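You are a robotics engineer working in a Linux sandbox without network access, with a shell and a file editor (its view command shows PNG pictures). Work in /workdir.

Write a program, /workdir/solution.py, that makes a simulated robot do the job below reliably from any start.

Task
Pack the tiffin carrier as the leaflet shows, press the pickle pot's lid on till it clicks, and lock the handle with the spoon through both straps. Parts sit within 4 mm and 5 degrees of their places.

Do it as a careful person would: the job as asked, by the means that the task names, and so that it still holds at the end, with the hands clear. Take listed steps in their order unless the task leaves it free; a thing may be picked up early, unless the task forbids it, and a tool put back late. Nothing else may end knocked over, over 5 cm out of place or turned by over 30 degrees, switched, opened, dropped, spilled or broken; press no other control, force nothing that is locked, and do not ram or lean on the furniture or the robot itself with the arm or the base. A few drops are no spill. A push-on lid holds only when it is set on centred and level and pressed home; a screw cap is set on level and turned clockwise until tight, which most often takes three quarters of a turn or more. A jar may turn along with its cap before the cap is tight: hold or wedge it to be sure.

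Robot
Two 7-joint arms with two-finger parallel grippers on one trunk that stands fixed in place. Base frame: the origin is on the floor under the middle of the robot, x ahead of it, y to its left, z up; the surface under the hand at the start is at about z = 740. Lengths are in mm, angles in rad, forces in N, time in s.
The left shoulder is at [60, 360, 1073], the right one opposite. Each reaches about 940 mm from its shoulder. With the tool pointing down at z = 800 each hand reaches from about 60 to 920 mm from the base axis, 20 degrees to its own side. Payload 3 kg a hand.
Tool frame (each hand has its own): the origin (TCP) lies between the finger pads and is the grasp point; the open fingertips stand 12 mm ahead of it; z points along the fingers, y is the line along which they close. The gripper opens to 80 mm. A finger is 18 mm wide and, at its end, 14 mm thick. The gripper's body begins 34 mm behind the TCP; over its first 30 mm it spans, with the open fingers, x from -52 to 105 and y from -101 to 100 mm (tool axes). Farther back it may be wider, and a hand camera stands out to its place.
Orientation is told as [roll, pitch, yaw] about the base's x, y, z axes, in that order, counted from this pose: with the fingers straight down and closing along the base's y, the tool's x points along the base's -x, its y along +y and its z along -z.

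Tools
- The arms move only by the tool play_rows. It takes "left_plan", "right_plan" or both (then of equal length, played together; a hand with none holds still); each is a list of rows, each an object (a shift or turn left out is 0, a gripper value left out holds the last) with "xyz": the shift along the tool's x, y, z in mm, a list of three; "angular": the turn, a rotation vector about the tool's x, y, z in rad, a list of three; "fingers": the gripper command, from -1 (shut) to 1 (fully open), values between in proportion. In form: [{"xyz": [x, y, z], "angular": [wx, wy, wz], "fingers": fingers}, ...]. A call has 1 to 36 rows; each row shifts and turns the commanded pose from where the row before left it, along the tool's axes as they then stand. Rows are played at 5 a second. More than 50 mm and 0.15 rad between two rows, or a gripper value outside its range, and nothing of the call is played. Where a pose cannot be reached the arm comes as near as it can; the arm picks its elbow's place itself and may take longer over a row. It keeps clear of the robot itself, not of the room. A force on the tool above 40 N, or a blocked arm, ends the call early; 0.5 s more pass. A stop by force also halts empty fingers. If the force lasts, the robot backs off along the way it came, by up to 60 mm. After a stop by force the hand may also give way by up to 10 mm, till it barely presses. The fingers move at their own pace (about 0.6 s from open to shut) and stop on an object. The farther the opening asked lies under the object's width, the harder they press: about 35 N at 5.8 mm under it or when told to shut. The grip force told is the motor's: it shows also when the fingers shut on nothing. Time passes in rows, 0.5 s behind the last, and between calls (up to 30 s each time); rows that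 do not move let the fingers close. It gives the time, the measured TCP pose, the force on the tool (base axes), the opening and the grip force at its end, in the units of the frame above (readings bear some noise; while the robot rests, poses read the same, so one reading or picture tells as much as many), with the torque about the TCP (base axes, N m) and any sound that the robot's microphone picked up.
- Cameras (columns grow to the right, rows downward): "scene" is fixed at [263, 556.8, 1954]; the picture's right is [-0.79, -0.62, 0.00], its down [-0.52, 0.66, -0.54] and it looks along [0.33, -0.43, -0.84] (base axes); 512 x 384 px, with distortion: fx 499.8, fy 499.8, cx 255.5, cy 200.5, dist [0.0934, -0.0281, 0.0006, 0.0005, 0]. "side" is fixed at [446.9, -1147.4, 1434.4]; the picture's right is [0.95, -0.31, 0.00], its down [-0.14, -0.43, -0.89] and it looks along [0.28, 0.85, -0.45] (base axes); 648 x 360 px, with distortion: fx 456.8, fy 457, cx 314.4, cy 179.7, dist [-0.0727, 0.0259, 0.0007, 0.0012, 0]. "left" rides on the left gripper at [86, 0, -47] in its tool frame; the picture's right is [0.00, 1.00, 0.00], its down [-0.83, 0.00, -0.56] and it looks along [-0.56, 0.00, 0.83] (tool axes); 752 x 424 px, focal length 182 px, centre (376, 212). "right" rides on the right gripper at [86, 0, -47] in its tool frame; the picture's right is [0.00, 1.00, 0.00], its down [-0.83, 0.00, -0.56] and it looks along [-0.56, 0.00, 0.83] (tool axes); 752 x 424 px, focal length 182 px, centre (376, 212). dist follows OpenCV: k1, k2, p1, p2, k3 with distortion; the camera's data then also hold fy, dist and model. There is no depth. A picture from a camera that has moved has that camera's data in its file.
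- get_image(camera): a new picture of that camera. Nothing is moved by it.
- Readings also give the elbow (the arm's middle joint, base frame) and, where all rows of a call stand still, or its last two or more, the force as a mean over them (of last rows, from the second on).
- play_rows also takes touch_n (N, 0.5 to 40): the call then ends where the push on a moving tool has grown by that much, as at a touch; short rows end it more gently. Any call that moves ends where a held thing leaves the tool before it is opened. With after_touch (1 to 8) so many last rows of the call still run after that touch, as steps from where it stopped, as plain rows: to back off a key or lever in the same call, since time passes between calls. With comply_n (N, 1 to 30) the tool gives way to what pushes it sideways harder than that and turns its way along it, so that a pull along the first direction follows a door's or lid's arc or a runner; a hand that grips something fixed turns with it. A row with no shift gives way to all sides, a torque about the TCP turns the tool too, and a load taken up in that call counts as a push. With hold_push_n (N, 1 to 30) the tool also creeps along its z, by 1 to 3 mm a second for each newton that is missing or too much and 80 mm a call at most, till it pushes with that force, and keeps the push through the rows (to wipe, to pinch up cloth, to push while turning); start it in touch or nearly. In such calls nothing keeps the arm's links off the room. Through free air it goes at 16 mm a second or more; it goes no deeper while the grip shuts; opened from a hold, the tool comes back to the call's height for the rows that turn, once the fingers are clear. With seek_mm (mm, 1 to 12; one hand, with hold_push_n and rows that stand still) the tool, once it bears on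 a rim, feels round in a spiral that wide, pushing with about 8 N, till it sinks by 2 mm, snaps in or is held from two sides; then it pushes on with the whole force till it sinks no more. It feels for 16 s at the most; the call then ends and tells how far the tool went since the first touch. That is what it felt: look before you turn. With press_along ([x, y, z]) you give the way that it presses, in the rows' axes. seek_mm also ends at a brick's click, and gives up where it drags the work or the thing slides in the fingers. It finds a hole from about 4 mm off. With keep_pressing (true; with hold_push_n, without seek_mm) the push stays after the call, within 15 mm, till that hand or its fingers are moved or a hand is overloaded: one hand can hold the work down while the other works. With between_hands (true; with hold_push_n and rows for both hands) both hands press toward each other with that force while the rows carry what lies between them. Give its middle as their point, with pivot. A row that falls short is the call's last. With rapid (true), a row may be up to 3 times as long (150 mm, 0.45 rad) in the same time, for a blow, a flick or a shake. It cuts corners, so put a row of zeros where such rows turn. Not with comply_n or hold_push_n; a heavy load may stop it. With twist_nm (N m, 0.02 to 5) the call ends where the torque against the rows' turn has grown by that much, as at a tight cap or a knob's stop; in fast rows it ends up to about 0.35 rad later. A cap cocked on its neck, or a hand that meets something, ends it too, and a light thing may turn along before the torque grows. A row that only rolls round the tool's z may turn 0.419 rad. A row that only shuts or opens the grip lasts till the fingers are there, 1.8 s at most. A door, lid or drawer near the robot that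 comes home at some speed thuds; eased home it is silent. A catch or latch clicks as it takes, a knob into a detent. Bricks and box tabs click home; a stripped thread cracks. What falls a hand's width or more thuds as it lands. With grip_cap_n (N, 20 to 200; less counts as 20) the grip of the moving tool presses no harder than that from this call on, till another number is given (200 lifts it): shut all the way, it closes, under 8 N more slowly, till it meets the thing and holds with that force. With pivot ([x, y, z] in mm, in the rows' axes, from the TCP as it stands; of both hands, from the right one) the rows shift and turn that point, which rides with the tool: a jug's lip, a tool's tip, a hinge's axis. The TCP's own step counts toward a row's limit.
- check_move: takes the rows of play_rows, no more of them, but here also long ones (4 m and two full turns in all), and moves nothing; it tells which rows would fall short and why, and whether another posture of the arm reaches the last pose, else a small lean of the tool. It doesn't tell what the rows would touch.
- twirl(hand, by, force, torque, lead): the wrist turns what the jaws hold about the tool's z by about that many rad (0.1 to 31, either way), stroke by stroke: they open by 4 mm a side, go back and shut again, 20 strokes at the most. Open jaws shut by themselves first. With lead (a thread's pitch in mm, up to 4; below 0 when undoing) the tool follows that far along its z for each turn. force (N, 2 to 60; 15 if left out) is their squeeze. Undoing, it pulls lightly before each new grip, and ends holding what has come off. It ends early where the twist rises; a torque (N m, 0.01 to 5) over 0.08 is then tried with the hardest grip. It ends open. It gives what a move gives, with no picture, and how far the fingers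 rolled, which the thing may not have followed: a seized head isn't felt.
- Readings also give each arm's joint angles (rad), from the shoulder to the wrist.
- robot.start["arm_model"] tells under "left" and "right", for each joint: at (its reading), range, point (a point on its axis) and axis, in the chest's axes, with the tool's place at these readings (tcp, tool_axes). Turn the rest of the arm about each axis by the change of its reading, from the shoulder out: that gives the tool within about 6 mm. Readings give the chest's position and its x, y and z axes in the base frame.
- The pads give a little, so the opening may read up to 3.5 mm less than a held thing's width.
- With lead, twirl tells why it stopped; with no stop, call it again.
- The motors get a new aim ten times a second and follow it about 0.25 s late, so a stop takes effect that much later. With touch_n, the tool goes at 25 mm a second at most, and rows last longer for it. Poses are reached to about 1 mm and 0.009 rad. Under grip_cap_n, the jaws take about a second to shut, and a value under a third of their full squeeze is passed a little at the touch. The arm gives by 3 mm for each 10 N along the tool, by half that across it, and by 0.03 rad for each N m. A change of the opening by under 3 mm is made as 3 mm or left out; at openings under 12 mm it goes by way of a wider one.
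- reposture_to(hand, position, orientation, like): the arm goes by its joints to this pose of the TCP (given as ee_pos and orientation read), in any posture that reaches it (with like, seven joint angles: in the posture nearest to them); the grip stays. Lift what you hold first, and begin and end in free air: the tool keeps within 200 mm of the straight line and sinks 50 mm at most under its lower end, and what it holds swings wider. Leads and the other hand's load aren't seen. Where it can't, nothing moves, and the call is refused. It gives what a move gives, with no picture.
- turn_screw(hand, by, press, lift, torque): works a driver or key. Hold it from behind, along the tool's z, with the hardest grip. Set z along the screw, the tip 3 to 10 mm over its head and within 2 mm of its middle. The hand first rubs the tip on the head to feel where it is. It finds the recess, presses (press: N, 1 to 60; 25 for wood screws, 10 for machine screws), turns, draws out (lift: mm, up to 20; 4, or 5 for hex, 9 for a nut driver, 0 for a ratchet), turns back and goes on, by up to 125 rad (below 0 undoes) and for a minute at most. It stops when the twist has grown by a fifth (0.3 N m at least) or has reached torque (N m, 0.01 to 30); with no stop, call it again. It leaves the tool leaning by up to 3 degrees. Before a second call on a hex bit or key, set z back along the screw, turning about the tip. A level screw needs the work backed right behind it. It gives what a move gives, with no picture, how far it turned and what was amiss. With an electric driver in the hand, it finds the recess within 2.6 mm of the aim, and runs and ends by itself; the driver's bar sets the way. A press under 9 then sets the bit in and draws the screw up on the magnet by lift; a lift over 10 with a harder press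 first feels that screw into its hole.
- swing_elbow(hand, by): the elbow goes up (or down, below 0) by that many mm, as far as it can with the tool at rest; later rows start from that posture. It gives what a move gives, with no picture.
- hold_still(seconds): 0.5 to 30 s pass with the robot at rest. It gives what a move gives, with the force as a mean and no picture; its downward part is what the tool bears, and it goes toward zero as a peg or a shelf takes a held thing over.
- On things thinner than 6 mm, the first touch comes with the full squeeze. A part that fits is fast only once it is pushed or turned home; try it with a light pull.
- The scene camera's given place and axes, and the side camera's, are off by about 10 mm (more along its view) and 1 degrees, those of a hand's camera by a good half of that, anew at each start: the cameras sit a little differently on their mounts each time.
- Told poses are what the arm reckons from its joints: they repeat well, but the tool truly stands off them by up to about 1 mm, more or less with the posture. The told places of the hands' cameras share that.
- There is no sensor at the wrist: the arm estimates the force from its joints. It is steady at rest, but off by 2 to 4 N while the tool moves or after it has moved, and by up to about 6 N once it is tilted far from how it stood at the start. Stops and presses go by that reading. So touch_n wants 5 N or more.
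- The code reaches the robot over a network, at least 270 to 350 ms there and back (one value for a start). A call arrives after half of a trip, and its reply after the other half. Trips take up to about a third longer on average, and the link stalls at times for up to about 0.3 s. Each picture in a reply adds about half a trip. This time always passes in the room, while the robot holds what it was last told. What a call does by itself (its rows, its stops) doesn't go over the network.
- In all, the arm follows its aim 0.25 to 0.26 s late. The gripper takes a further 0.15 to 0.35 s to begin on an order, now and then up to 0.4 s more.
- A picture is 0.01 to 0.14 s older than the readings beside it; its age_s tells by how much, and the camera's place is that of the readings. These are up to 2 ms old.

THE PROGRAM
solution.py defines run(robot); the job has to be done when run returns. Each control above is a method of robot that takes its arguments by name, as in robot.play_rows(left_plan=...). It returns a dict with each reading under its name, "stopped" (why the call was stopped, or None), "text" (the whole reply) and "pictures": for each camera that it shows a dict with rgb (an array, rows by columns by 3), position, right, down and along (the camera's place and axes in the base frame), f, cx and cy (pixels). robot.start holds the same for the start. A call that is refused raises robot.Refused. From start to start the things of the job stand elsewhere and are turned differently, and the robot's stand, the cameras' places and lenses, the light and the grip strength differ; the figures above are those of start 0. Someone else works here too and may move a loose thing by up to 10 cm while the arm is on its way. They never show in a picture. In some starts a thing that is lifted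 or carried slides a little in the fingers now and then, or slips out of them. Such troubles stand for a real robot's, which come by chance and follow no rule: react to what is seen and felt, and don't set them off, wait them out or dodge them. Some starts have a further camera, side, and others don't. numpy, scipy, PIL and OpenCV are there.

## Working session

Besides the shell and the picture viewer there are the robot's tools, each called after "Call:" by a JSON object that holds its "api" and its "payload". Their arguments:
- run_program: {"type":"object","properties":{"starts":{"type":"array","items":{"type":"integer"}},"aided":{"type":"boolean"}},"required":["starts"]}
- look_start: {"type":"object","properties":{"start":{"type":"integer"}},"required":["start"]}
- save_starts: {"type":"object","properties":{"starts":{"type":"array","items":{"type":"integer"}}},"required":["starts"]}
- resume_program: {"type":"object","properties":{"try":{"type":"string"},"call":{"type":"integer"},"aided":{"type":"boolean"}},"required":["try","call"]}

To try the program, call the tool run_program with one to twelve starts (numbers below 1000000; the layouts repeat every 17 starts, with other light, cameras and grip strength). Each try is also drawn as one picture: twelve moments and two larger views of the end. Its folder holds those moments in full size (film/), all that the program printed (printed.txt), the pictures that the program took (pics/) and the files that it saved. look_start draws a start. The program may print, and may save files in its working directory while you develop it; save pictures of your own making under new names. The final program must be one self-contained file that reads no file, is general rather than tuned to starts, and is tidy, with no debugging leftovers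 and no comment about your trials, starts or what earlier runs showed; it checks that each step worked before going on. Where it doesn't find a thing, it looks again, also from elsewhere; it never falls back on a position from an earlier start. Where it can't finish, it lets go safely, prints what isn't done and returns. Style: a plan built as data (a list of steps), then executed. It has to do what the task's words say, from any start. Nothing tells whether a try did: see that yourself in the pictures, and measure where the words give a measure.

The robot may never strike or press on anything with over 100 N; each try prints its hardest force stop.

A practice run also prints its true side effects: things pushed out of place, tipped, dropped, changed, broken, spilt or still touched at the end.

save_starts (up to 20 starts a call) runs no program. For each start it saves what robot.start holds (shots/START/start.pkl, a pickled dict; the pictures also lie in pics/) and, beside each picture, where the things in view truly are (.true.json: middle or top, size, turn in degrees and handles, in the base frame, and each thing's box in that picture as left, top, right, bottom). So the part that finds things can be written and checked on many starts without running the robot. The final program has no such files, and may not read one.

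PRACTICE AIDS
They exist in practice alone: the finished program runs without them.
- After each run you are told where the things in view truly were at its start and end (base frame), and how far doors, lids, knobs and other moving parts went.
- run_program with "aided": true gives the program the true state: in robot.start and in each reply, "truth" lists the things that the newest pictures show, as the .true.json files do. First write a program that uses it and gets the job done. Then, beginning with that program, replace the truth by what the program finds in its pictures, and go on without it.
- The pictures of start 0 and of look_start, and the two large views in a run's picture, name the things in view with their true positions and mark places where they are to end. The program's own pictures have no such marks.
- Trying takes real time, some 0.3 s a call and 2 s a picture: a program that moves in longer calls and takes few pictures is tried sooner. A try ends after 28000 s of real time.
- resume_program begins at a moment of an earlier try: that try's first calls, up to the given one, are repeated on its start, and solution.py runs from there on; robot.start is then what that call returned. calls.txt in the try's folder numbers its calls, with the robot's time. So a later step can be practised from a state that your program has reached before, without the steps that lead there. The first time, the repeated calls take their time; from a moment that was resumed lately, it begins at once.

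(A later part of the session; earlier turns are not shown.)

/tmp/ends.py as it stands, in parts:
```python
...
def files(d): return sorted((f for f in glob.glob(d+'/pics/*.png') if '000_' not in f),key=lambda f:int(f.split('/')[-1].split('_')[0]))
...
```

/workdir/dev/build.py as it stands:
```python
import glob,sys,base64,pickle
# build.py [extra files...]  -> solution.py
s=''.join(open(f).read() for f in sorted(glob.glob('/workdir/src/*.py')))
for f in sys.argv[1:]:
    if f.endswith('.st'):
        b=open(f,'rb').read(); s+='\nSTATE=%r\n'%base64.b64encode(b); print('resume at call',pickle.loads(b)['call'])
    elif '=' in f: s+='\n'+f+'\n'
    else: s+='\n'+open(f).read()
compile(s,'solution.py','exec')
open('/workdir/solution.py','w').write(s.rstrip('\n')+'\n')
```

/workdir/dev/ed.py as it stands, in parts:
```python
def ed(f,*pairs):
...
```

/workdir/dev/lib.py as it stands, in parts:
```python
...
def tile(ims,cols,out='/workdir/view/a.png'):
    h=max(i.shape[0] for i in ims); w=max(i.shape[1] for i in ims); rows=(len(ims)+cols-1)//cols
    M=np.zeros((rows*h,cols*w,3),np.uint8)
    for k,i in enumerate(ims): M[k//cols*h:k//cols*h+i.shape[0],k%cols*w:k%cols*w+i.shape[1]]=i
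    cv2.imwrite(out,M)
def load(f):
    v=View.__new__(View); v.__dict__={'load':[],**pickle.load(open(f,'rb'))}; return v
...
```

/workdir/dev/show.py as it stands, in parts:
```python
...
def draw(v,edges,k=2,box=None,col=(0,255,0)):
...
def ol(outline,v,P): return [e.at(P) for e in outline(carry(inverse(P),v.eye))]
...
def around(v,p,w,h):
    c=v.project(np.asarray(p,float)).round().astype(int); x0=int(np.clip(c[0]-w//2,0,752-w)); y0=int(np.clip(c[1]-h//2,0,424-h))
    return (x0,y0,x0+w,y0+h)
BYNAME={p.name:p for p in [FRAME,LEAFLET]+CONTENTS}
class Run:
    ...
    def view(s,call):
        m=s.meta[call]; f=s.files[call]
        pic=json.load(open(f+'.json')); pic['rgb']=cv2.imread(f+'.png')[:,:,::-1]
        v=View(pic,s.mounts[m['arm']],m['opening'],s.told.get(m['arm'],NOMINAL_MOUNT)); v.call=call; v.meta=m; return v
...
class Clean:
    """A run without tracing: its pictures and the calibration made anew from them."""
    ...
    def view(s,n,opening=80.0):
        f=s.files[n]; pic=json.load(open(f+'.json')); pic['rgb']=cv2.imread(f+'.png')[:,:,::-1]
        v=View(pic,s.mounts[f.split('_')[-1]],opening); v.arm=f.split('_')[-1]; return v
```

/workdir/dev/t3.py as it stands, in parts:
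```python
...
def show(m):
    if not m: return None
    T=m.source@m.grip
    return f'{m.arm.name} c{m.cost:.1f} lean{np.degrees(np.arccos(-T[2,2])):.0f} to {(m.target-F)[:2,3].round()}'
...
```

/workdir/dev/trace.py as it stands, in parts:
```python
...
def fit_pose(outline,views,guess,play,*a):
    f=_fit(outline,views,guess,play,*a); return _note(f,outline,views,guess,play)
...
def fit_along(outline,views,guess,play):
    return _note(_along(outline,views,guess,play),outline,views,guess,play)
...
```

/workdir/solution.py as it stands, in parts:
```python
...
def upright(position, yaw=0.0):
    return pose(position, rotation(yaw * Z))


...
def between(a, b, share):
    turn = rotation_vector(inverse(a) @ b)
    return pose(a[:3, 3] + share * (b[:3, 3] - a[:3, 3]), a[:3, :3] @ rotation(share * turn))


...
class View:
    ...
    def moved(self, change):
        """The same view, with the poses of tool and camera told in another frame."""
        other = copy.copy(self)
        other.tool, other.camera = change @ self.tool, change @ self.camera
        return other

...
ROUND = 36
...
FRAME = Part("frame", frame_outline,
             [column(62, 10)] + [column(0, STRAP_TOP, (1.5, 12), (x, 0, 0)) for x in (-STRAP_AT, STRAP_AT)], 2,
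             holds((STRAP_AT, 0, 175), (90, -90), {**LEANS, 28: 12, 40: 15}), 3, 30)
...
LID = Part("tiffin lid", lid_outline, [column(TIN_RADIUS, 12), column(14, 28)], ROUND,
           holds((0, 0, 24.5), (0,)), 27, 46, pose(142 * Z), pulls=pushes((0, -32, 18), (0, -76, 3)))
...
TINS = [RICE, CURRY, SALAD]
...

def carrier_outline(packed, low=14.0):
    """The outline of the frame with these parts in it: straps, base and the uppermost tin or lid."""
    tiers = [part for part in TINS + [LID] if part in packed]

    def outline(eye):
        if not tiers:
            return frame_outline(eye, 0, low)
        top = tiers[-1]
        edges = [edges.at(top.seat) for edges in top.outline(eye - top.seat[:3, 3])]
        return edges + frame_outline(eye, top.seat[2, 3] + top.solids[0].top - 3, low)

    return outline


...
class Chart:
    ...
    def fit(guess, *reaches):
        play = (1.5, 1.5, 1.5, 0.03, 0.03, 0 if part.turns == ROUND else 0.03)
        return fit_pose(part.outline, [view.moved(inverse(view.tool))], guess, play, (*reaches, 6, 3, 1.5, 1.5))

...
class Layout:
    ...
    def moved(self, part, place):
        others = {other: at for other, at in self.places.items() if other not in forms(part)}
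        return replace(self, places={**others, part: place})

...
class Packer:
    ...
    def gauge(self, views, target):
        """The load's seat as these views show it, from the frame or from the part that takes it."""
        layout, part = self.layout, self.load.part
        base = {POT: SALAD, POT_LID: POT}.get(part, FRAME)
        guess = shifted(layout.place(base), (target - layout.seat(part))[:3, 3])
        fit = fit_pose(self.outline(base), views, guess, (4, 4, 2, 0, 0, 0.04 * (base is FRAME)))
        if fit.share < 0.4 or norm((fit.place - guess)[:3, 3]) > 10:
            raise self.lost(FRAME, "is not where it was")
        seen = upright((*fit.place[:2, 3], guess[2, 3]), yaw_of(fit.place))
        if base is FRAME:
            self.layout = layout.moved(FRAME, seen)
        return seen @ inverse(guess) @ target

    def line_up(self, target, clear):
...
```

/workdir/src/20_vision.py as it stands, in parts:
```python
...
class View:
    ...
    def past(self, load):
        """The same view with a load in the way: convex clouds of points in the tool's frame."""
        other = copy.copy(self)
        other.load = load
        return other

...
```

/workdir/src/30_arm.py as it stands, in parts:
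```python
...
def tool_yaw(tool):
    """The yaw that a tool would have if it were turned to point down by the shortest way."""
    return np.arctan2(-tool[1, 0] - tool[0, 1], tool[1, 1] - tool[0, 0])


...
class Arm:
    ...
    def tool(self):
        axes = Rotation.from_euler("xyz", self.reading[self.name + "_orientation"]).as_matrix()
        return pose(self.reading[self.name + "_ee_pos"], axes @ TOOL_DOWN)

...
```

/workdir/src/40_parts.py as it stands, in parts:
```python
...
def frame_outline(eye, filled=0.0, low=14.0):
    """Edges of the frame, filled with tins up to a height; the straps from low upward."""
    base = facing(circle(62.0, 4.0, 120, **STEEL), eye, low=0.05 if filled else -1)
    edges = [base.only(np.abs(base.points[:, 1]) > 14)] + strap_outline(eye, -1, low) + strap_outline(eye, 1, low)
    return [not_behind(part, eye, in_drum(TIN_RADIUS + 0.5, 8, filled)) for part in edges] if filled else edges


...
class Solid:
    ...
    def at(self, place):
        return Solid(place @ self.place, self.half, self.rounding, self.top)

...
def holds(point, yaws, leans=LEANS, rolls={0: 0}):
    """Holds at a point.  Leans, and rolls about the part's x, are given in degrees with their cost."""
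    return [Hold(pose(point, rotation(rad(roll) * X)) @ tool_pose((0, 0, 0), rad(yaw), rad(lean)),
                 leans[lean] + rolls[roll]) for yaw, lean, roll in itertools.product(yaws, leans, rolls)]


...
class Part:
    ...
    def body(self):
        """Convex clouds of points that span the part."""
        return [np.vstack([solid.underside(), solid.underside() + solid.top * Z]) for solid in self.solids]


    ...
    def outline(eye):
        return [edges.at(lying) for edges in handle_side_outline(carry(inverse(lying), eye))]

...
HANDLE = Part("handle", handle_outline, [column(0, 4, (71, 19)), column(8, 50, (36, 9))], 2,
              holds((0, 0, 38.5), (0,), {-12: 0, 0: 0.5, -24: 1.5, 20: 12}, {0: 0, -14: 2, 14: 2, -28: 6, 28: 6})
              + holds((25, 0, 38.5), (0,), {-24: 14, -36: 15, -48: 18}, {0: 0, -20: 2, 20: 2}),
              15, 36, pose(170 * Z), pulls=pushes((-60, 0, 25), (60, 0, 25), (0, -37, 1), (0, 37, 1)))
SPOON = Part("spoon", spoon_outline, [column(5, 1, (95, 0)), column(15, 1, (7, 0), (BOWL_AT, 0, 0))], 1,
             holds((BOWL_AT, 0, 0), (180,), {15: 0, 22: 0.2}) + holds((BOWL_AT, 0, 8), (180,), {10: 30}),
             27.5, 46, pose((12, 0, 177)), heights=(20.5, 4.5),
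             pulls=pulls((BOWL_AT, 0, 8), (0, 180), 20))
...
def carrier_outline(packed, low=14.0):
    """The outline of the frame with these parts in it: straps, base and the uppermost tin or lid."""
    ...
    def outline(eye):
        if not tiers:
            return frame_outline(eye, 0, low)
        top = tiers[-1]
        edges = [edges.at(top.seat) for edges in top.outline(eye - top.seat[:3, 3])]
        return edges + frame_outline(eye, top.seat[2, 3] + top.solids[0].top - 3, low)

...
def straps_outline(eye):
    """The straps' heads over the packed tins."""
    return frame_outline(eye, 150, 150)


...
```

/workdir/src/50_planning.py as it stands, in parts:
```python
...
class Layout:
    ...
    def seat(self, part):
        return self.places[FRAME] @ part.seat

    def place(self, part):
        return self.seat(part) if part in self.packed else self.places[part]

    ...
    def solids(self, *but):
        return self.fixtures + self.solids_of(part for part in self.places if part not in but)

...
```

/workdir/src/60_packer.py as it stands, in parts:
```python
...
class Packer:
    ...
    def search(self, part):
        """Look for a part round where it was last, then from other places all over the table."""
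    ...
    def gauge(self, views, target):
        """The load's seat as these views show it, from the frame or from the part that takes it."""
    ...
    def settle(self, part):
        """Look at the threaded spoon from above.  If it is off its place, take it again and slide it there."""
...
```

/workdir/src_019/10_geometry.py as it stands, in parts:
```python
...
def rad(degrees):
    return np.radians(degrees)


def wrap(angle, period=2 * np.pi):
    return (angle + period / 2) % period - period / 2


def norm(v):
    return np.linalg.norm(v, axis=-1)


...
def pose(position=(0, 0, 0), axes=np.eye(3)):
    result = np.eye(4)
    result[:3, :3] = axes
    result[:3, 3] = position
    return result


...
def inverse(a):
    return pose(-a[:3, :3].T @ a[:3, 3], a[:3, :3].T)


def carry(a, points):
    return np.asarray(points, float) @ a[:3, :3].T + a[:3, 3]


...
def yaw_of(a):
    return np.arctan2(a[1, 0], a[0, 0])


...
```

```bash
cd /workdir && cat > dev/ev_gauge2.py <<'E'
exec(open('/workdir/dev/show.py').read())
np.set_printoptions(precision=2,suppress=True,linewidth=200)
C=pickle.load(open('/tmp/gauge.pk','rb'))
res={}
for c in C:
    packed=[BYNAME[n] for n in c['packed']]; top=BYNAME[c['top']]; V=c['views']
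    joint=fit_pose(carrier_outline(packed),V,c['guess'],(4,4,2,0,0,.04))
    filled=top.seat[2,3]+top.solids[0].top-3
    tin=fit_pose(top.outline,V,joint.place@top.seat,(2,2,0,0,0,0),(2,1.5,1.5))
    R=joint.place[:2,:2].T; true=R@(c['frame']-c['tin'])
    row=dict(true=true)
    row['joint']=R@(joint.place-tin.place)[:2,3]-true
    for name,play,reach in (('frame',(2,2,0,0,0,.02),(2,1.5,1.5)),('frame_wide',(2,2,0,0,0,.03),(6,3,1.5,1.5)),('frame_z',(2,2,1,0,0,.02),(4,2,1.5))):
        f=fit_pose(lambda e:frame_outline(e,filled),V,joint.place,play,reach)
        row[name]=R@(f.place-tin.place)[:2,3]-true
        row[name+'_yaw']=np.array([np.degrees(wrap(yaw_of(f.place)-rad(c['yaw']),np.pi)),f.share])
    row['joint_yaw']=np.array([np.degrees(wrap(yaw_of(joint.place)-rad(c['yaw']),np.pi)),joint.share])
    res.setdefault(c['part'],[]).append((c['run'],row))
    for v in V: v.layers={}
for p,rows in res.items():
    print(p,len(rows))
    for k in rows[0][1]:
        a=np.array([r[k] for _,r in rows]); print(f'  {k:15s} mean {a.mean(0)} rms {np.sqrt((a**2).mean(0))} max {np.abs(a).max(0)}')
pickle.dump(res,open('/tmp/gauge_res.pk','wb'))
E
time python3 dev/ev_gauge2.py
```

```text
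curry tin 46
  true            mean [0.05 0.12] rms [0.65 0.6 ] max [1.26 1.86]
  joint           mean [ 0.03 -0.13] rms [0.49 0.57] max [1.19 1.69]
  frame           mean [ 0.04 -0.17] rms [0.49 0.52] max [1.23 1.33]
  frame_yaw       mean [0.17 0.8 ] rms [0.42 0.8 ] max [0.91 0.89]
  frame_wide      mean [ 0.04 -0.17] rms [0.49 0.52] max [1.23 1.3 ]
  frame_wide_yaw  mean [0.17 0.8 ] rms [0.42 0.8 ] max [0.89 0.9 ]
  frame_z         mean [ 0.03 -0.17] rms [0.5  0.51] max [1.32 1.25]
  frame_z_yaw     mean [0.18 0.81] rms [0.44 0.81] max [0.98 0.92]
  joint_yaw       mean [0.17 0.77] rms [0.52 0.77] max [1.52 0.86]
salad tin 44
  true            mean [0.02 0.18] rms [0.57 1.08] max [1.3  3.47]
  joint           mean [-0.02 -0.17] rms [0.41 1.  ] max [1.  3.4]
  frame           mean [-0.02 -0.12] rms [0.42 0.45] max [1.02 1.11]
  frame_yaw       mean [-0.08  0.88] rms [0.46 0.88] max [1.11 0.98]
  frame_wide      mean [-0.02 -0.12] rms [0.42 0.45] max [1.02 1.07]
  frame_wide_yaw  mean [-0.08  0.88] rms [0.45 0.88] max [1.04 0.98]
  frame_z         mean [-0.02 -0.12] rms [0.44 0.45] max [1.15 1.1 ]
  frame_z_yaw     mean [-0.09  0.88] rms [0.46 0.88] max [1.07 0.97]
  joint_yaw       mean [-0.06  0.83] rms [0.84 0.83] max [2.12 0.95]
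tiffin lid 37
  true            mean [-0.08  0.44] rms [0.74 1.44] max [1.64 4.46]
  joint           mean [-0.06 -0.31] rms [0.43 1.05] max [0.96 4.28]
  frame           mean [-0.06 -0.16] rms [0.43 0.58] max [0.9  1.94]
  frame_yaw       mean [0.05 0.85] rms [0.53 0.86] max [1.28 0.96]
  frame_wide      mean [-0.06 -0.16] rms [0.43 0.58] max [0.9  1.94]
  frame_wide_yaw  mean [0.07 0.86] rms [0.52 0.86] max [1.21 0.96]
  frame_z         mean [-0.06 -0.15] rms [0.43 0.58] max [0.92 1.93]
  frame_z_yaw     mean [0.05 0.86] rms [0.53 0.86] max [1.34 0.96]
  joint_yaw       mean [0.02 0.76] rms [0.8  0.77] max [3.55 0.94]
handle 36
  true            mean [-0.02  0.5 ] rms [0.59 1.22] max [1.28 4.08]
  joint           mean [ 0.02 -0.48] rms [0.46 1.2 ] max [1.   4.07]
  frame           mean [ 0.05 -0.27] rms [0.41 0.83] max [0.95 3.18]
  frame_yaw       mean [0.09 0.71] rms [0.9  0.73] max [2.9 0.9]
  frame_wide      mean [ 0.11 -0.13] rms [0.47 0.48] max [0.97 1.05]
  frame_wide_yaw  mean [0.21 0.73] rms [0.59 0.74] max [1.85 0.91]
  frame_z         mean [ 0.04 -0.27] rms [0.47 0.85] max [1.02 3.49]
  frame_z_yaw     mean [0.11 0.73] rms [0.88 0.74] max [2.95 0.89]
  joint_yaw       mean [0.15 0.78] rms [1.14 0.79] max [3.36 0.92]
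real	0m31.815s
user	0m30.041s
sys	0m1.920s
```

```bash
cd /workdir && cat > dev/ev_settle.py <<'E'
exec(open('/workdir/dev/show.py').read())
import os
out=[]
for d in sorted(glob.glob('/workdir/runs/0[3-5]*')):
    if not(os.path.exists(d+'/meta.pk') and os.path.exists(d+'/log.txt')): continue
    try: R=Run(d.split('/')[-1]+'/')
    except Exception: continue
    fs=[f for f in R.fits if f[1]=='settle']
    for head,bowl in zip(fs[::2],fs[1::2]):
        m=R.meta[head[2][-1]]; T=m['truth']
        try: views=[R.view(c) for c in head[2]]
        except Exception: continue
        for v in views: v.meta=None
        if 'tiffin handle' not in T: continue
        out.append(dict(run=d.split('/')[-1],call=head[0],views=views,guess=head[3],head=head[4],bowl=bowl[4],T={k:(np.array(t['centre']),t['yaw']) for k,t in T.items()}))
pickle.dump(out,open('/tmp/settle.pk','wb')); print(len(out))
for c in out:
    x=c['head'][:3,0]; f=c['T']['tiffin frame'][0]
    tb=(c['T']['tiffin spoon'][0]-f)@(x*(1,1,0))-12
    mb=(inverse(c['head']@SPOON.seat)@c['bowl'])[0,3]
    print(f"{c['run']:18s} {c['call']:4d} n{len(c['views'])} true {tb:5.1f} meas {mb:5.1f} err {mb-tb:5.1f}  head-true {(c['head'][:3,3]-f)[:2]@x[:2]:5.1f} z {c['head'][2,3]-740:4.1f} handle {(c['T']['tiffin handle'][0]-f)[:2]@x[:2]:4.1f}")
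E
python3 dev/ev_settle.py
```

```text
0
```

```bash
cd /workdir && python3 - <<'E'
import pickle,collections
d=pickle.load(open('runs/059_start400006/meta.pk','rb'))
print(collections.Counter(f[1] for f in d['FITS']))
E
sed -i "s#R=Run(d.split('/')\[-1\]+'/')#R=Run(d.split('/')[-1])#" dev/ev_settle.py; python3 dev/ev_settle.py
```

```text
Counter({'confirms': 35, 'take': 33, 'gauge': 26, 'locate': 20, 'carrier': 10, 'settle': 8, 'watch': 4, 'held_spoon': 4, 'press': 3, 'as_it_lies': 2})
36
036_start56         392 n2 true   9.0 meas   8.0 err  -1.1  head-true   2.0 z  0.1 handle -1.0
036_start56         403 n2 true   1.0 meas   0.4 err  -0.6  head-true   2.1 z -0.0 handle -1.0
037_start63         391 n2 true  -0.6 meas  -0.1 err   0.5  head-true   2.7 z -0.4 handle  0.0
037_start64         417 n2 true  -0.3 meas  -0.4 err  -0.1  head-true   1.7 z  1.2 handle  1.3
037_start65         469 n2 true   2.3 meas   1.9 err  -0.4  head-true   0.2 z  2.2 handle  0.0
037_start65         480 n2 true   0.4 meas   0.3 err  -0.1  head-true   0.0 z  1.7 handle  0.0
037_start66         422 n2 true   1.0 meas   1.3 err   0.3  head-true  -0.2 z  0.8 handle -0.9
037_start67         390 n2 true  -1.6 meas  -1.3 err   0.3  head-true   0.9 z  0.6 handle  0.0
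037_start68         390 n2 true  -1.8 meas  -2.7 err  -0.9  head-true   0.2 z  0.0 handle  1.3
037_start68         401 n2 true   0.1 meas  -0.7 err  -0.7  head-true   0.5 z  0.2 handle  1.3
037_start69         391 n2 true   0.4 meas  -0.1 err  -0.5  head-true   1.1 z  0.1 handle  0.9
037_start70         432 n2 true   2.0 meas   1.6 err  -0.4  head-true  -0.1 z  1.1 handle  1.0
037_start70         443 n2 true   1.0 meas   0.5 err  -0.5  head-true  -0.1 z  0.3 handle  1.0
037_start71         501 n2 true   0.1 meas  -0.4 err  -0.5  head-true  -0.0 z -0.4 handle -0.4
037_start72         382 n2 true  -0.3 meas  -0.8 err  -0.5  head-true   0.3 z  0.9 handle -0.4
037_start73         411 n2 true   2.0 meas   1.7 err  -0.4  head-true   1.5 z  0.4 handle  1.0
037_start73         422 n2 true   0.1 meas  -0.2 err  -0.3  head-true   1.5 z  0.6 handle  1.0
037_start74         407 n2 true   0.0 meas  -1.3 err  -1.3  head-true  -0.8 z -1.4 handle  0.9
047_start1015       394 n2 true  -0.3 meas  -1.1 err  -0.8  head-true   0.7 z  0.6 handle  1.3
047_start500028     469 n2 true  -0.3 meas  -0.9 err  -0.6  head-true   1.7 z  0.6 handle  0.0
047_start94         371 n2 true  -0.3 meas  -0.8 err  -0.5  head-true   0.5 z -1.0 handle  0.9
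047_start96         407 n2 true   0.0 meas  -0.3 err  -0.3  head-true   0.6 z  1.2 handle  0.7
049_start200012     480 n2 true   0.6 meas  -0.3 err  -0.9  head-true   1.0 z  0.6 handle  0.0
050_start200012     421 n2 true   1.9 meas   1.6 err  -0.3  head-true   0.4 z  0.6 handle  0.0
050_start200012     432 n2 true  -0.3 meas   0.0 err   0.3  head-true   0.4 z  0.7 handle  0.0
054_start0          510 n2 true   1.9 meas   1.7 err  -0.3  head-true   0.1 z  2.3 handle  0.3
054_start0          521 n2 true  -0.3 meas   0.6 err   0.9  head-true   0.1 z  2.3 handle  0.3
054_start6         1059 n2 true  -1.2 meas  -1.9 err  -0.6  head-true   1.3 z  0.9 handle  0.9
054_start6         1070 n2 true   1.0 meas   0.3 err  -0.6  head-true   1.0 z  0.8 handle  0.9
055_start10         521 n2 true   0.0 meas  -1.1 err  -1.1  head-true   1.1 z -0.2 handle  0.0
057_start6          569 n2 true  -0.3 meas   0.1 err   0.4  head-true   0.4 z  1.0 handle  0.0
059_start400003     404 n2 true   2.0 meas   1.2 err  -0.8  head-true   0.8 z -0.2 handle  2.0
059_start400006     458 n2 true  -1.8 meas  -4.2 err  -2.4  head-true   4.4 z  1.1 handle -1.5
059_start400006     469 n2 true   2.3 meas   5.5 err   3.2  head-true  -1.3 z  0.5 handle -1.5
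059_start400006     480 n2 true  -3.1 meas  -5.9 err  -2.8  head-true   4.4 z  1.1 handle -1.5
059_start400006     491 n2 true   2.3 meas  -0.1 err  -2.4  head-true   4.0 z  0.8 handle -1.5
```

```bash
cd /workdir && cat > dev/ev_settle2.py <<'E'
exec(open('/workdir/dev/show.py').read())
C=pickle.load(open('/tmp/settle.pk','rb')); E={}
def sh(eye): return straps_outline(eye)+[e.at(HANDLE.seat) for e in HANDLE.outline(eye-HANDLE.seat[:3,3])]
for c in C:
    V=c['views']; f=c['T']['tiffin frame'][0]; x=c['head'][:3,0]
    tb=(c['T']['tiffin spoon'][0]-f)@(x*(1,1,0))-12
    head=fit_along(head_outline,V,c['guess'],(4,4,3,0,0,.04))
    alts={'head':head,
      'straps':fit_pose(straps_outline,V,head.place,(3,3,0,0,0,.03)),
      'straps_z':fit_pose(straps_outline,V,head.place,(3,3,1,0,0,.03)),
      'straps_along':fit_along(straps_outline,V,head.place,(3,3,0,0,0,.03)),
      'frame':fit_pose(lambda e:frame_outline(e,150),V,head.place,(3,3,0,0,0,.03)),
      'nolid':fit_along(sh,V,c['guess'],(4,4,3,0,0,.04))}
    s=''
    for k,a in alts.items():
        seat=a.place@SPOON.seat; b=fit_along(bowl_outline,V,seat,(4,2,.5,0,0,0))
        e=(inverse(seat)@b.place)[0,3]-tb; E.setdefault(k,[]).append(e); s+=f' {k} {e:5.1f}/{a.share:.2f}'
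    if abs(E['head'][-1])>1.2 or max(abs(v[-1]) for v in E.values())>1.6: print(c['run'],c['call'],s)
for k,v in E.items(): print(k,np.mean(v).round(2),np.std(v).round(2),np.abs(v).max().round(1))
E
time python3 dev/ev_settle2.py
```

```text
037_start74 407  head  -1.3/0.50 straps  -1.6/0.44 straps_z  -1.5/0.45 straps_along  -1.5/0.44 frame  -1.6/0.49 nolid  -1.4/0.57
047_start1015 394  head  -0.8/0.51 straps  -1.8/0.41 straps_z  -1.1/0.48 straps_along  -2.0/0.43 frame  -1.8/0.43 nolid  -0.8/0.55
054_start0 510  head  -0.3/0.45 straps  -1.9/0.32 straps_z  -1.0/0.40 straps_along  -2.8/0.35 frame  -1.9/0.32 nolid  -0.3/0.48
059_start400006 458  head  -2.4/0.39 straps  -1.9/0.43 straps_z  -1.5/0.48 straps_along  -1.9/0.43 frame  -1.9/0.45 nolid  -2.0/0.46
059_start400006 469  head   3.2/0.37 straps  -1.5/0.45 straps_z  -1.4/0.44 straps_along  -1.5/0.45 frame  -1.5/0.45 nolid  -1.1/0.44
059_start400006 480  head  -2.8/0.36 straps  -2.1/0.43 straps_z  -2.1/0.48 straps_along  -2.1/0.43 frame  -2.1/0.45 nolid  -2.6/0.44
059_start400006 491  head  -2.4/0.37 straps  -2.0/0.42 straps_z  -1.8/0.45 straps_along  -2.2/0.42 frame  -2.0/0.42 nolid  -2.3/0.45
head -0.47 0.98 3.2
straps -0.88 0.66 2.1
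straps_z -0.79 0.58 2.1
straps_along -0.96 0.73 2.8
frame -0.88 0.65 2.1
nolid -0.57 0.72 2.6
real	0m40.942s
user	0m40.730s
sys	0m0.368s
```

```bash
cd /workdir && grep -n "carrier_outline" src/*.py && cat dev/ed.py && python3 - <<'E'
exec(open('dev/ed.py').read())
ed('40','''def carrier_outline(packed, low=14.0):
    """The outline of the frame with these parts in it: straps, base and the uppermost tin or lid."""
    tiers = [part for part in TINS + [LID] if part in packed]

    def outline(eye):
        if not tiers:
            return frame_outline(eye, 0, low)
        top = tiers[-1]
        edges = [edges.at(top.seat) for edges in top.outline(eye - top.seat[:3, 3])]
        return edges + frame_outline(eye, top.seat[2, 3] + top.solids[0].top - 3, low)
''','''def carrier_outline(packed, bare=False):
    """The outline of the frame with these parts in it: straps, base and, unless bare, the uppermost tin or lid."""
    tiers = [part for part in TINS + [LID] if part in packed]

    def outline(eye):
        if not tiers:
            return frame_outline(eye)
        top = tiers[-1]
        edges = [] if bare else [edges.at(top.seat) for edges in top.outline(eye - top.seat[:3, 3])]
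        return edges + frame_outline(eye, top.seat[2, 3] + top.solids[0].top - 3)
''')
ed('60','''        """The load's seat as these views show it, from the frame or from the part that takes it."""
''','''        """The load's seat as these views show it, from the frame or from the part that takes it.

        The uppermost tier may stand off the frame's axis.  The next one then goes halfway back to that axis,
        and what must meet the straps goes by the frame alone.
        """
''','''        seen = upright((*fit.place[:2, 3], guess[2, 3]), yaw_of(fit.place))
        if base is FRAME:
            self.layout = layout.moved(FRAME, seen)
        return seen @ inverse(guess) @ target
''','''        place = fit.place
        if base is FRAME:
            bare = fit_pose(carrier_outline(layout.packed, bare=True), views, place, (2, 2, 0, 0, 0, 0.03))
            if bare.share > 0.45:
                place = between(place, bare.place, 0.5 if part.turns == ROUND else 1)
        seen = upright((*place[:2, 3], guess[2, 3]), yaw_of(place))
        if base is FRAME:
            self.layout = layout.moved(FRAME, seen)
        return seen @ inverse(guess) @ target
''')
E
python3 dev/build.py && awk 'length>120' solution.py | wc -l; python3 - <<'E'
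import pickle,numpy as np
res=pickle.load(open('/tmp/gauge_res.pk','rb'))
for p,rows in res.items(): print(p, np.sort([r['frame_wide_yaw'][1] for _,r in rows])[:6].round(2))
E
```

```text
src/40_parts.py:320:def carrier_outline(packed, low=14.0):
src/60_packer.py:94:        return carrier_outline(self.layout.packed) if part is FRAME else part.outline
def ed(f,*pairs):
    f=f if f.startswith(('dev/','/')) else __import__('glob').glob(f'/workdir/src/{f}*')[0]; s=open(f).read()
    for a,b in zip(pairs[::2],pairs[1::2]):
        if isinstance(a,tuple):
            i=s.index(a[0]); j=s.index(a[1],i+1) if a[1] else len(s); s=s[:i]+b+s[j:]
        else:
            assert s.count(a)==1,(s.count(a),a); s=s.replace(a,b)
    open(f,'w').write(s)
0
curry tin [0.66 0.68 0.68 0.69 0.71 0.71]
salad tin [0.73 0.73 0.76 0.78 0.78 0.8 ]
tiffin lid [0.58 0.68 0.69 0.72 0.72 0.76]
handle [0.5  0.52 0.55 0.56 0.57 0.62]
```

```bash
cd /workdir && python3 - <<'E'
import glob,re,numpy as np,os
n=0
for d in sorted(glob.glob('runs/0[3-5]*')):
    if not os.path.exists(d+'/log.txt') or not os.path.exists(d+'/state_1.st'): continue
    n+=1; step=''; L=open(d+'/log.txt').read().split('\n')
    for i,l in enumerate(L):
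        if '=====' in l: step=l.split('=====')[1][:34]
        m=re.search(r'MOVED (.*?) \[(.*?)\] \[(.*?)\]',l)
        if m and m.group(1)=='tiffin frame':
            a,b=(np.array(eval(m.group(k))) for k in (2,3))
            print(d[5:],step,l[:12],'frame moved',round(np.linalg.norm(a-b)),l[l.index('yaw'):])
print(n)
E
grep -h "frame is not where" runs/0[345]*/printed.txt | sort | uniq -c; ls -d runs/0[345]*/printed.txt | wc -l
```

```text
033_start50  1 stand the frame where both hand [51 123s]    frame moved 31 yaw -111.0 -110.0 tilt 0
033_start50  1 stand the frame where both hand [52 124s]    frame moved 40 yaw -110.0 -109.0 tilt 0
033_start55  1 stand the frame where both hand [52 128s]    frame moved 62 yaw -111.0 -112.0 tilt 0
037_start74  1 stand the frame where both hand [32 114s]    frame moved 89 yaw -96.0 -95.0 tilt 0
047_start96  1 stand the frame where both hand [32 110s]    frame moved 62 yaw 45.0 45.0 tilt 0
049_start200012  1 stand the frame where both hand [31 92s]     frame moved 59 yaw -57.0 -57.0 tilt 0
049_start200012  1 stand the frame where both hand [32 92s]     frame moved 7 yaw -57.0 -58.0 tilt 0
054_start10  1 stand the frame where both hand [31 92s]     frame moved 60 yaw 147.0 148.0 tilt 0
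054_start10  1 stand the frame where both hand [32 92s]     frame moved 26 yaw 148.0 149.0 tilt 0
054_start10  10 lock the handle with the spoon [535 944s]   frame moved 8 yaw 89.0 89.0 tilt 4
054_start10  10 lock the handle with the spoon [538 948s]   frame moved 8 yaw 89.0 89.0 tilt 0
054_start10  10 lock the handle with the spoon [702 1186s]  frame moved 8 yaw 86.0 86.0 tilt 4
054_start10  10 lock the handle with the spoon [705 1190s]  frame moved 8 yaw 86.0 86.0 tilt 0
054_start10  10 lock the handle with the spoon [717 1206s]  frame moved 9 yaw 86.0 86.0 tilt 4
054_start10  10 lock the handle with the spoon [720 1209s]  frame moved 9 yaw 86.0 86.0 tilt 0
054_start10  10 lock the handle with the spoon [732 1225s]  frame moved 8 yaw 86.0 86.0 tilt 4
054_start10  10 lock the handle with the spoon [735 1228s]  frame moved 9 yaw 86.0 86.0 tilt 0
054_start10  10 lock the handle with the spoon [747 1244s]  frame moved 9 yaw 86.0 86.0 tilt 4
054_start10  10 lock the handle with the spoon [750 1248s]  frame moved 9 yaw 86.0 86.0 tilt 0
054_start10  10 lock the handle with the spoon [805 1326s]  frame moved 8 yaw 86.0 86.0 tilt 4
054_start10  10 lock the handle with the spoon [808 1330s]  frame moved 9 yaw 86.0 85.0 tilt 0
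054_start10  10 lock the handle with the spoon [841 1378s]  frame moved 140 yaw 83.0 83.0 tilt 0
054_start10  10 lock the handle with the spoon [848 1389s]  frame moved 25 yaw 83.0 67.0 tilt 8
054_start10  10 lock the handle with the spoon [849 1390s]  frame moved 12 yaw 67.0 55.0 tilt 4
054_start10  10 lock the handle with the spoon [850 1392s]  frame moved 3 yaw 55.0 55.0 tilt 6
054_start10  10 lock the handle with the spoon [852 1395s]  frame moved 4 yaw 55.0 54.0 tilt 9
054_start10  10 lock the handle with the spoon [856 1400s]  frame moved 6 yaw 53.0 53.0 tilt 12
054_start10  10 lock the handle with the spoon [857 1403s]  frame moved 48 yaw 53.0 52.0 tilt 0
059_start400006  2 set the rice tin in the frame [50 112s]    frame moved 64 yaw -110.0 -104.0 tilt 0
059_start400006  2 set the rice tin in the frame [62 133s]    frame moved 3 yaw -104.0 -107.0 tilt 0
44
      1 Trying to lay the tiffin lid on the salad tin: the frame is not where it was.
      1 Trying to lock the handle with the spoon through both straps: the frame is not where it was.
      5 Trying to set the rice tin in the frame: the frame is not where it was.
      8 Trying to stand the frame where both hands reach it: the frame is not where it was.
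132
```

View /workdir/runs/058_start400006/film.png

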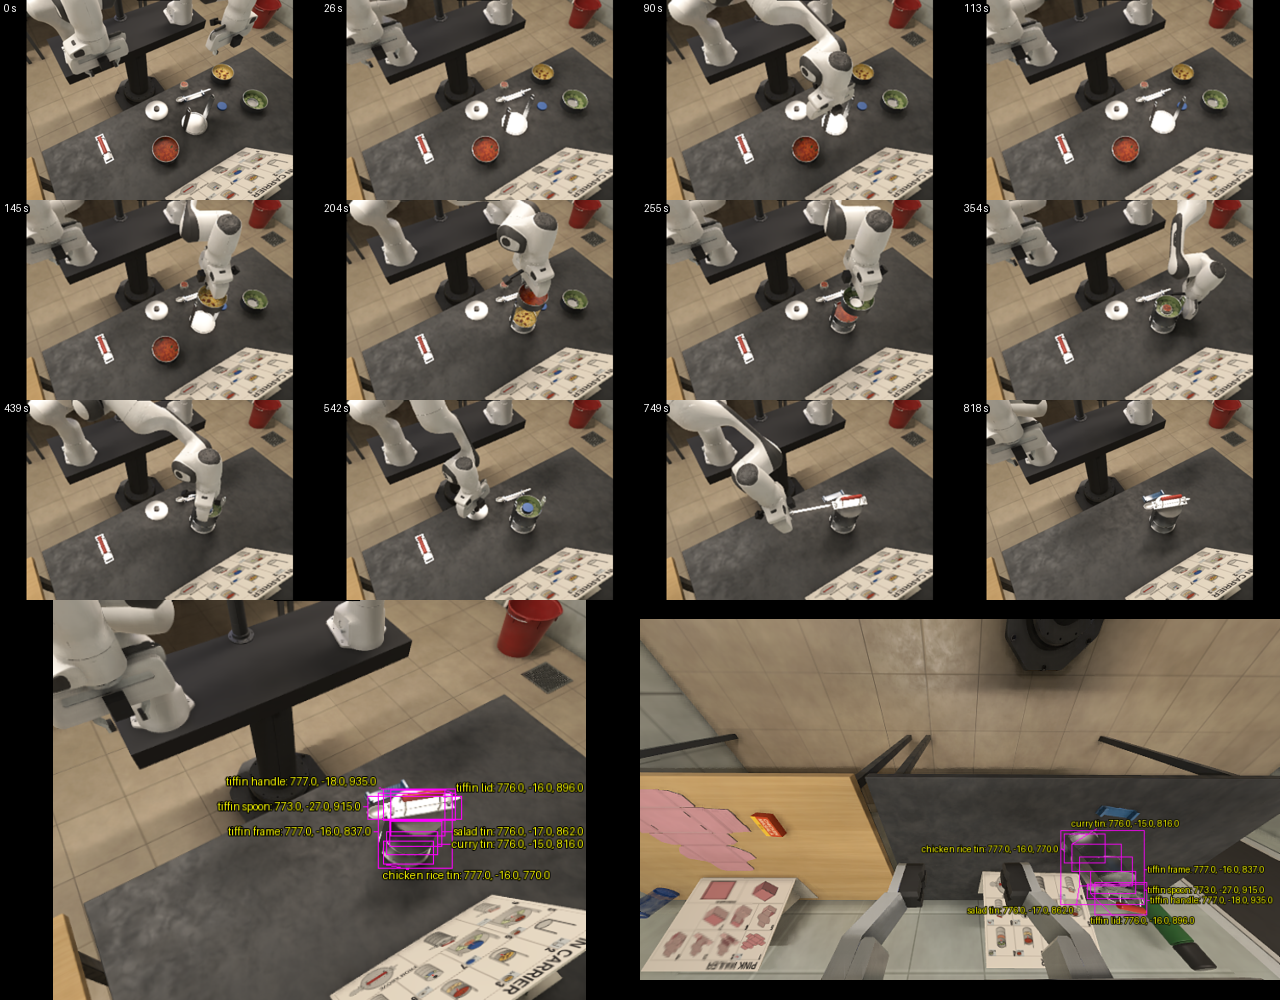

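```bash
cd /workdir && python3 - <<'E'
exec(open('dev/show.py').read())
R=Clean('058_start400006')
calls=[l.split() for l in open(R.dir+'/calls.txt')]
gi=[c for c in calls if c[-1]=='get_image']
print(len(gi),len(R.files))
P=upright((775,-6,740),rad(-110))
for (n,f),c in zip(R.files.items(),gi):
    v=R.view(n)
    if float(c[1])>330 and float(c[1])<640: print(n,'call',c[0],c[1],v.arm,v.tool[:3,3].round(0),round(np.degrees(tool_yaw(v.tool))))
E
```

```text
206 206
230 call 197 335.4 right [774. -17. 887.] 39
232 call 199 336.9 right [775. -17. 913.] 38
234 call 201 339.1 right [774. -17. 990.] 38
238 call 205 349.0 left [760. 125. 864.] 50
240 call 207 351.2 left [759. 124. 798.] 50
243 call 209 354.5 left [760. 124. 753.] 50
247 call 213 359.6 left [759. 123. 766.] 50
250 call 216 371.3 left [739.  47. 961.] -151
253 call 218 373.5 left [775. -17. 962.] -151
255 call 220 375.0 left [775. -17. 955.] -151
257 call 222 377.1 left [776. -18. 943.] -151
259 call 224 379.4 left [776. -17. 928.] -151
261 call 226 381.7 left [775. -17. 909.] -151
263 call 228 383.9 left [776. -17. 891.] -151
268 call 233 392.1 left [775. -18. 895.] -151
271 call 235 393.6 left [776. -18. 921.] -151
273 call 237 395.8 left [775. -18. 990.] -151
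279 call 243 409.1 right [771. -18. 990.] 49
281 call 245 411.3 right [776. -19. 923.] 49
284 call 247 414.7 right [776. -19. 878.] 49
289 call 252 421.8 right [709. -49. 990.] 26
291 call 254 424.8 right [681.  24. 990.] -25
293 call 256 429.1 right [ 748. -118.  990.] 76
296 call 259 433.9 right [774. -19. 992.] 38
298 call 261 436.1 right [776. -20. 927.] 38
301 call 263 439.4 right [775. -19. 882.] 39
305 call 267 444.7 right [775. -18. 896.] 39
307 call 269 447.3 right [819. -68. 960.] 39
309 call 271 449.4 right [775. -18. 961.] 39
311 call 273 451.0 right [777. -19. 954.] 39
313 call 275 453.2 right [776. -19. 942.] 38
315 call 277 455.4 right [777. -18. 926.] 39
317 call 279 457.6 right [776. -19. 908.] 39
319 call 281 459.8 right [777. -18. 891.] 39
325 call 286 468.1 right [777. -18. 896.] 39
327 call 288 469.8 right [777. -18. 922.] 39
329 call 290 471.9 right [777. -18. 990.] 39
333 call 294 482.0 right [775. -15. 959.] -151
337 call 298 486.3 right [775. -14. 914.] -151
341 call 301 490.8 right [777. -19. 893.] -151
343 call 303 493.3 right [777. -17. 893.] -151
345 call 305 495.9 right [778. -17. 893.] -151
347 call 307 498.4 right [778. -16. 892.] -151
349 call 309 501.0 right [777. -17. 891.] -151
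351 call 311 502.7 right [775. -17. 900.] -151
355 call 315 512.4 right [ 606. -173.  875.] 20
358 call 317 514.5 right [ 607. -175.  809.] 20
360 call 319 518.3 right [ 607. -174.  767.] 20
364 call 323 523.2 right [ 608. -174.  781.] 20
366 call 325 527.8 right [721.  30. 974.] 49
369 call 328 534.6 right [ 607. -174.  781.] 20
376 call 334 543.6 right [ 607. -174.  782.] 20
378 call 336 545.2 right [ 607. -175.  807.] 20
380 call 338 547.1 right [ 607. -174.  842.] 20
385 call 343 554.4 right [708. -47. 990.] 26
387 call 345 557.5 right [683.  28. 990.] -24
389 call 347 561.8 right [ 749. -114.  991.] 76
393 call 350 571.7 right [ 608. -175.  874.] 20
395 call 352 573.8 right [ 607. -174.  809.] 20
397 call 354 577.2 right [ 608. -174.  767.] 20
401 call 358 582.4 right [ 607. -174.  778.] 20
403 call 360 587.0 right [722.  27. 973.] 50
405 call 362 589.6 right [776. -18. 974.] 48
407 call 364 591.6 right [776. -18. 968.] 50
409 call 366 594.1 right [776. -18. 955.] 50
411 call 368 596.7 right [776. -18. 939.] 51
413 call 370 599.7 right [776. -18. 918.] 50
419 call 375 608.1 right [776. -18. 924.] 50
421 call 377 609.8 right [776. -18. 949.] 50
423 call 379 611.7 right [776. -17. 990.] 50
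426 call 382 617.2 right [ 652. -475.  888.] -2
428 call 384 619.4 right [ 652. -475.  823.] -2
430 call 386 622.7 right [ 653. -475.  779.] -3
434 call 390 627.4 right [ 652. -475.  793.] -3
436 call 392 634.3 right [711.   5. 968.] 70
439 call 394 637.0 right [778. -18. 984.] 70
441 call 396 639.0 right [777. -18. 978.] 70
```

```bash
cd /workdir && python3 - <<'E'
exec(open('dev/show.py').read())
R=Clean('058_start400006')
P=upright((776,-17.5,740),rad(-110)); ims=[]
for n in (366,403,405):
    v=R.view(n,27); held=inverse(LID.holds[0].grip); v=v.past([carry(held,c) for c in LID.body()])
    o=carrier_outline(TINS)
    for yaw in (-110,-113,-107):
        f=fit_pose(o,[v],upright((776,-17.5,740),rad(yaw)),(4,4,2,0,0,.04)); print(n,yaw,f.share.__round__(2),f.count,f.place[:3,3],np.degrees(yaw_of(f.place)).round(1))
    ims.append(draw(v,ol(o,v,f.place),2,around(v,P[:3,3]+150*Z,320,260)))
calls=[l.split() for l in open(R.dir+'/calls.txt')]
gi=[c for c in calls if c[-1]=='get_image']
for (n,f),c in zip(R.files.items(),gi):
    v=R.view(n)
    if 655<float(c[1])<750: print(n,'call',c[0],c[1],v.arm,v.tool[:3,3].round(0),round(np.degrees(tool_yaw(v.tool))))
tile(ims[:2],2)
E
```

```text
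366 -110 0.52 130 [776.097 -17.96  741.573] -111.3
366 -113 0.51 125 [776.122 -17.95  741.553] -113.0
366 -107 0.51 121 [776.073 -17.895 741.62 ] -109.7
403 -110 0.52 122 [776.254 -17.584 741.44 ] -112.5
403 -113 0.52 120 [776.274 -17.634 741.421] -113.3
403 -107 0.5 125 [776.168 -17.491 741.625] -111.4
405 -110 0.68 127 [775.87  -17.724 742.603] -109.9
405 -113 0.69 131 [775.894 -17.752 742.52 ] -110.1
405 -107 0.67 123 [775.838 -17.689 742.666] -109.7
454 call 409 656.0 right [ 777.  -19. 1023.] 69
457 call 412 660.4 right [623. -39. 871.] 81
459 call 414 662.6 right [622. -42. 805.] 81
461 call 416 666.0 right [623. -42. 761.] 81
468 call 422 678.9 left [597.  57. 989.] -29
470 call 424 682.0 left [616. 139. 990.] -80
472 call 426 686.2 left [538.   2. 990.] 21
476 call 430 696.3 right [622. -38. 871.] 80
478 call 432 698.5 right [622. -42. 806.] 81
480 call 434 701.9 right [622. -43. 760.] 81
487 call 440 714.1 left [598.  57. 990.] -29
489 call 442 717.0 left [615. 139. 990.] -79
491 call 444 721.4 left [538.   2. 990.] 21
495 call 448 731.8 right [621. -38. 871.] 81
497 call 450 734.0 right [622. -43. 806.] 81
499 call 452 737.4 right [622. -43. 761.] 80
503 call 456 742.1 right [622. -43. 775.] 80
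505 call 458 746.8 right [ 676. -289.  919.] 70
```

View /workdir/view/a.png

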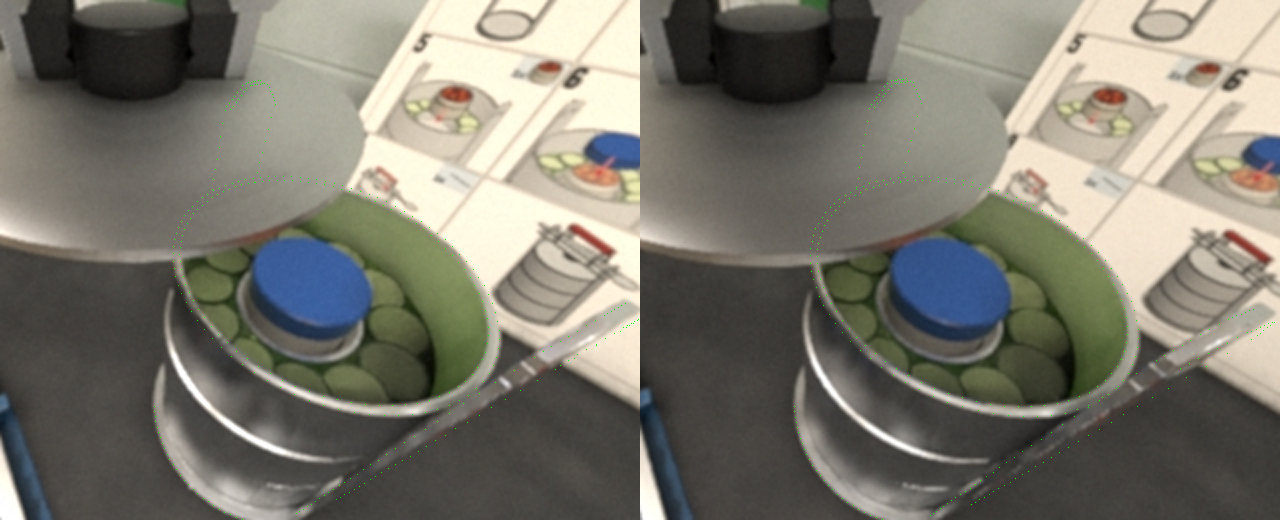

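```bash
cd /workdir && python3 - <<'E'
exec(open('dev/show.py').read())
R=Clean('058_start400006')
v=R.view(366,27); held=inverse(LID.holds[0].grip); v=v.past([carry(held,c) for c in LID.body()]); o=carrier_outline(TINS)
for reaches in ((6,3,1.5,1.5),(10,6,3,1.5,1.5)):
  print(reaches)
  for dy in (-4,0,2,4):
    print('  '.join(f"{(f:=fit_pose(o,[v],upright((776+dx,-17.5+dy,740),rad(yaw)),(4,4,2,0,0,.04),reaches)).share:.2f}/{np.degrees(yaw_of(f.place)):.0f}" for dx in(-3,0,3) for yaw in(-113,-110,-107)))
ims=[]
for ns in ((457,459,461),(476,478,480),(495,497,499)):
    V=[R.view(n,46) for n in ns]; P=upright((635,37,760.5),rad(-99))
    f=fit_pose(spoon_outline,V[:2],P,(6,6,2,0,0,.08)); f=fit_pose(spoon_outline,V,pose((*f.place[:2,3],760.5),f.place[:3,:3]),(6,6,2,0,0,.08))
    c=fit_pose(spoon_outline,[V[-1]],f.place,(1,1,1,0,0,0),(2,1.5)); print(ns,f.share,f.place[:3,3],c.share,c.count)
    ims.append(draw(V[-1],ol(spoon_outline,V[-1],f.place),2,around(V[-1],carry(P,(50,0,0)),210,260)))
tile(ims,3)
E
```

```text
(6, 3, 1.5, 1.5)
0.36/-110  0.40/-108  0.37/-107  0.34/-109  0.40/-108  0.37/-107  0.35/-110  0.39/-108  0.39/-107
0.54/-112  0.52/-111  0.51/-104  0.51/-113  0.52/-111  0.51/-110  0.49/-113  0.55/-112  0.51/-111
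0.54/-112  0.51/-111  0.48/-108  0.35/-116  0.50/-113  0.38/-108  0.25/-116  0.34/-108  0.36/-106
0.27/-117  0.28/-108  0.28/-107  0.22/-111  0.27/-109  0.28/-107  0.21/-114  0.30/-109  0.35/-106
(10, 6, 3, 1.5, 1.5)
0.35/-110  0.38/-109  0.39/-107  0.52/-112  0.37/-109  0.38/-107  0.50/-111  0.47/-108  0.48/-106
0.51/-113  0.52/-111  0.51/-111  0.51/-113  0.54/-111  0.52/-111  0.50/-113  0.55/-112  0.52/-111
0.54/-112  0.52/-111  0.51/-111  0.48/-114  0.54/-112  0.39/-108  0.29/-115  0.32/-110  0.36/-106
0.47/-117  0.40/-109  0.26/-106  0.46/-118  0.32/-110  0.30/-106  0.27/-115  0.36/-108  0.34/-106
(457, 459, 461) 0.7208333333333333 [634.54   35.19  761.272] 0.35 56
(476, 478, 480) 0.6791666666666667 [634.374  35.205 761.043] 0.19375 31
(495, 497, 499) 0.8770833333333333 [634.365  34.838 760.838] 0.80625 129
```

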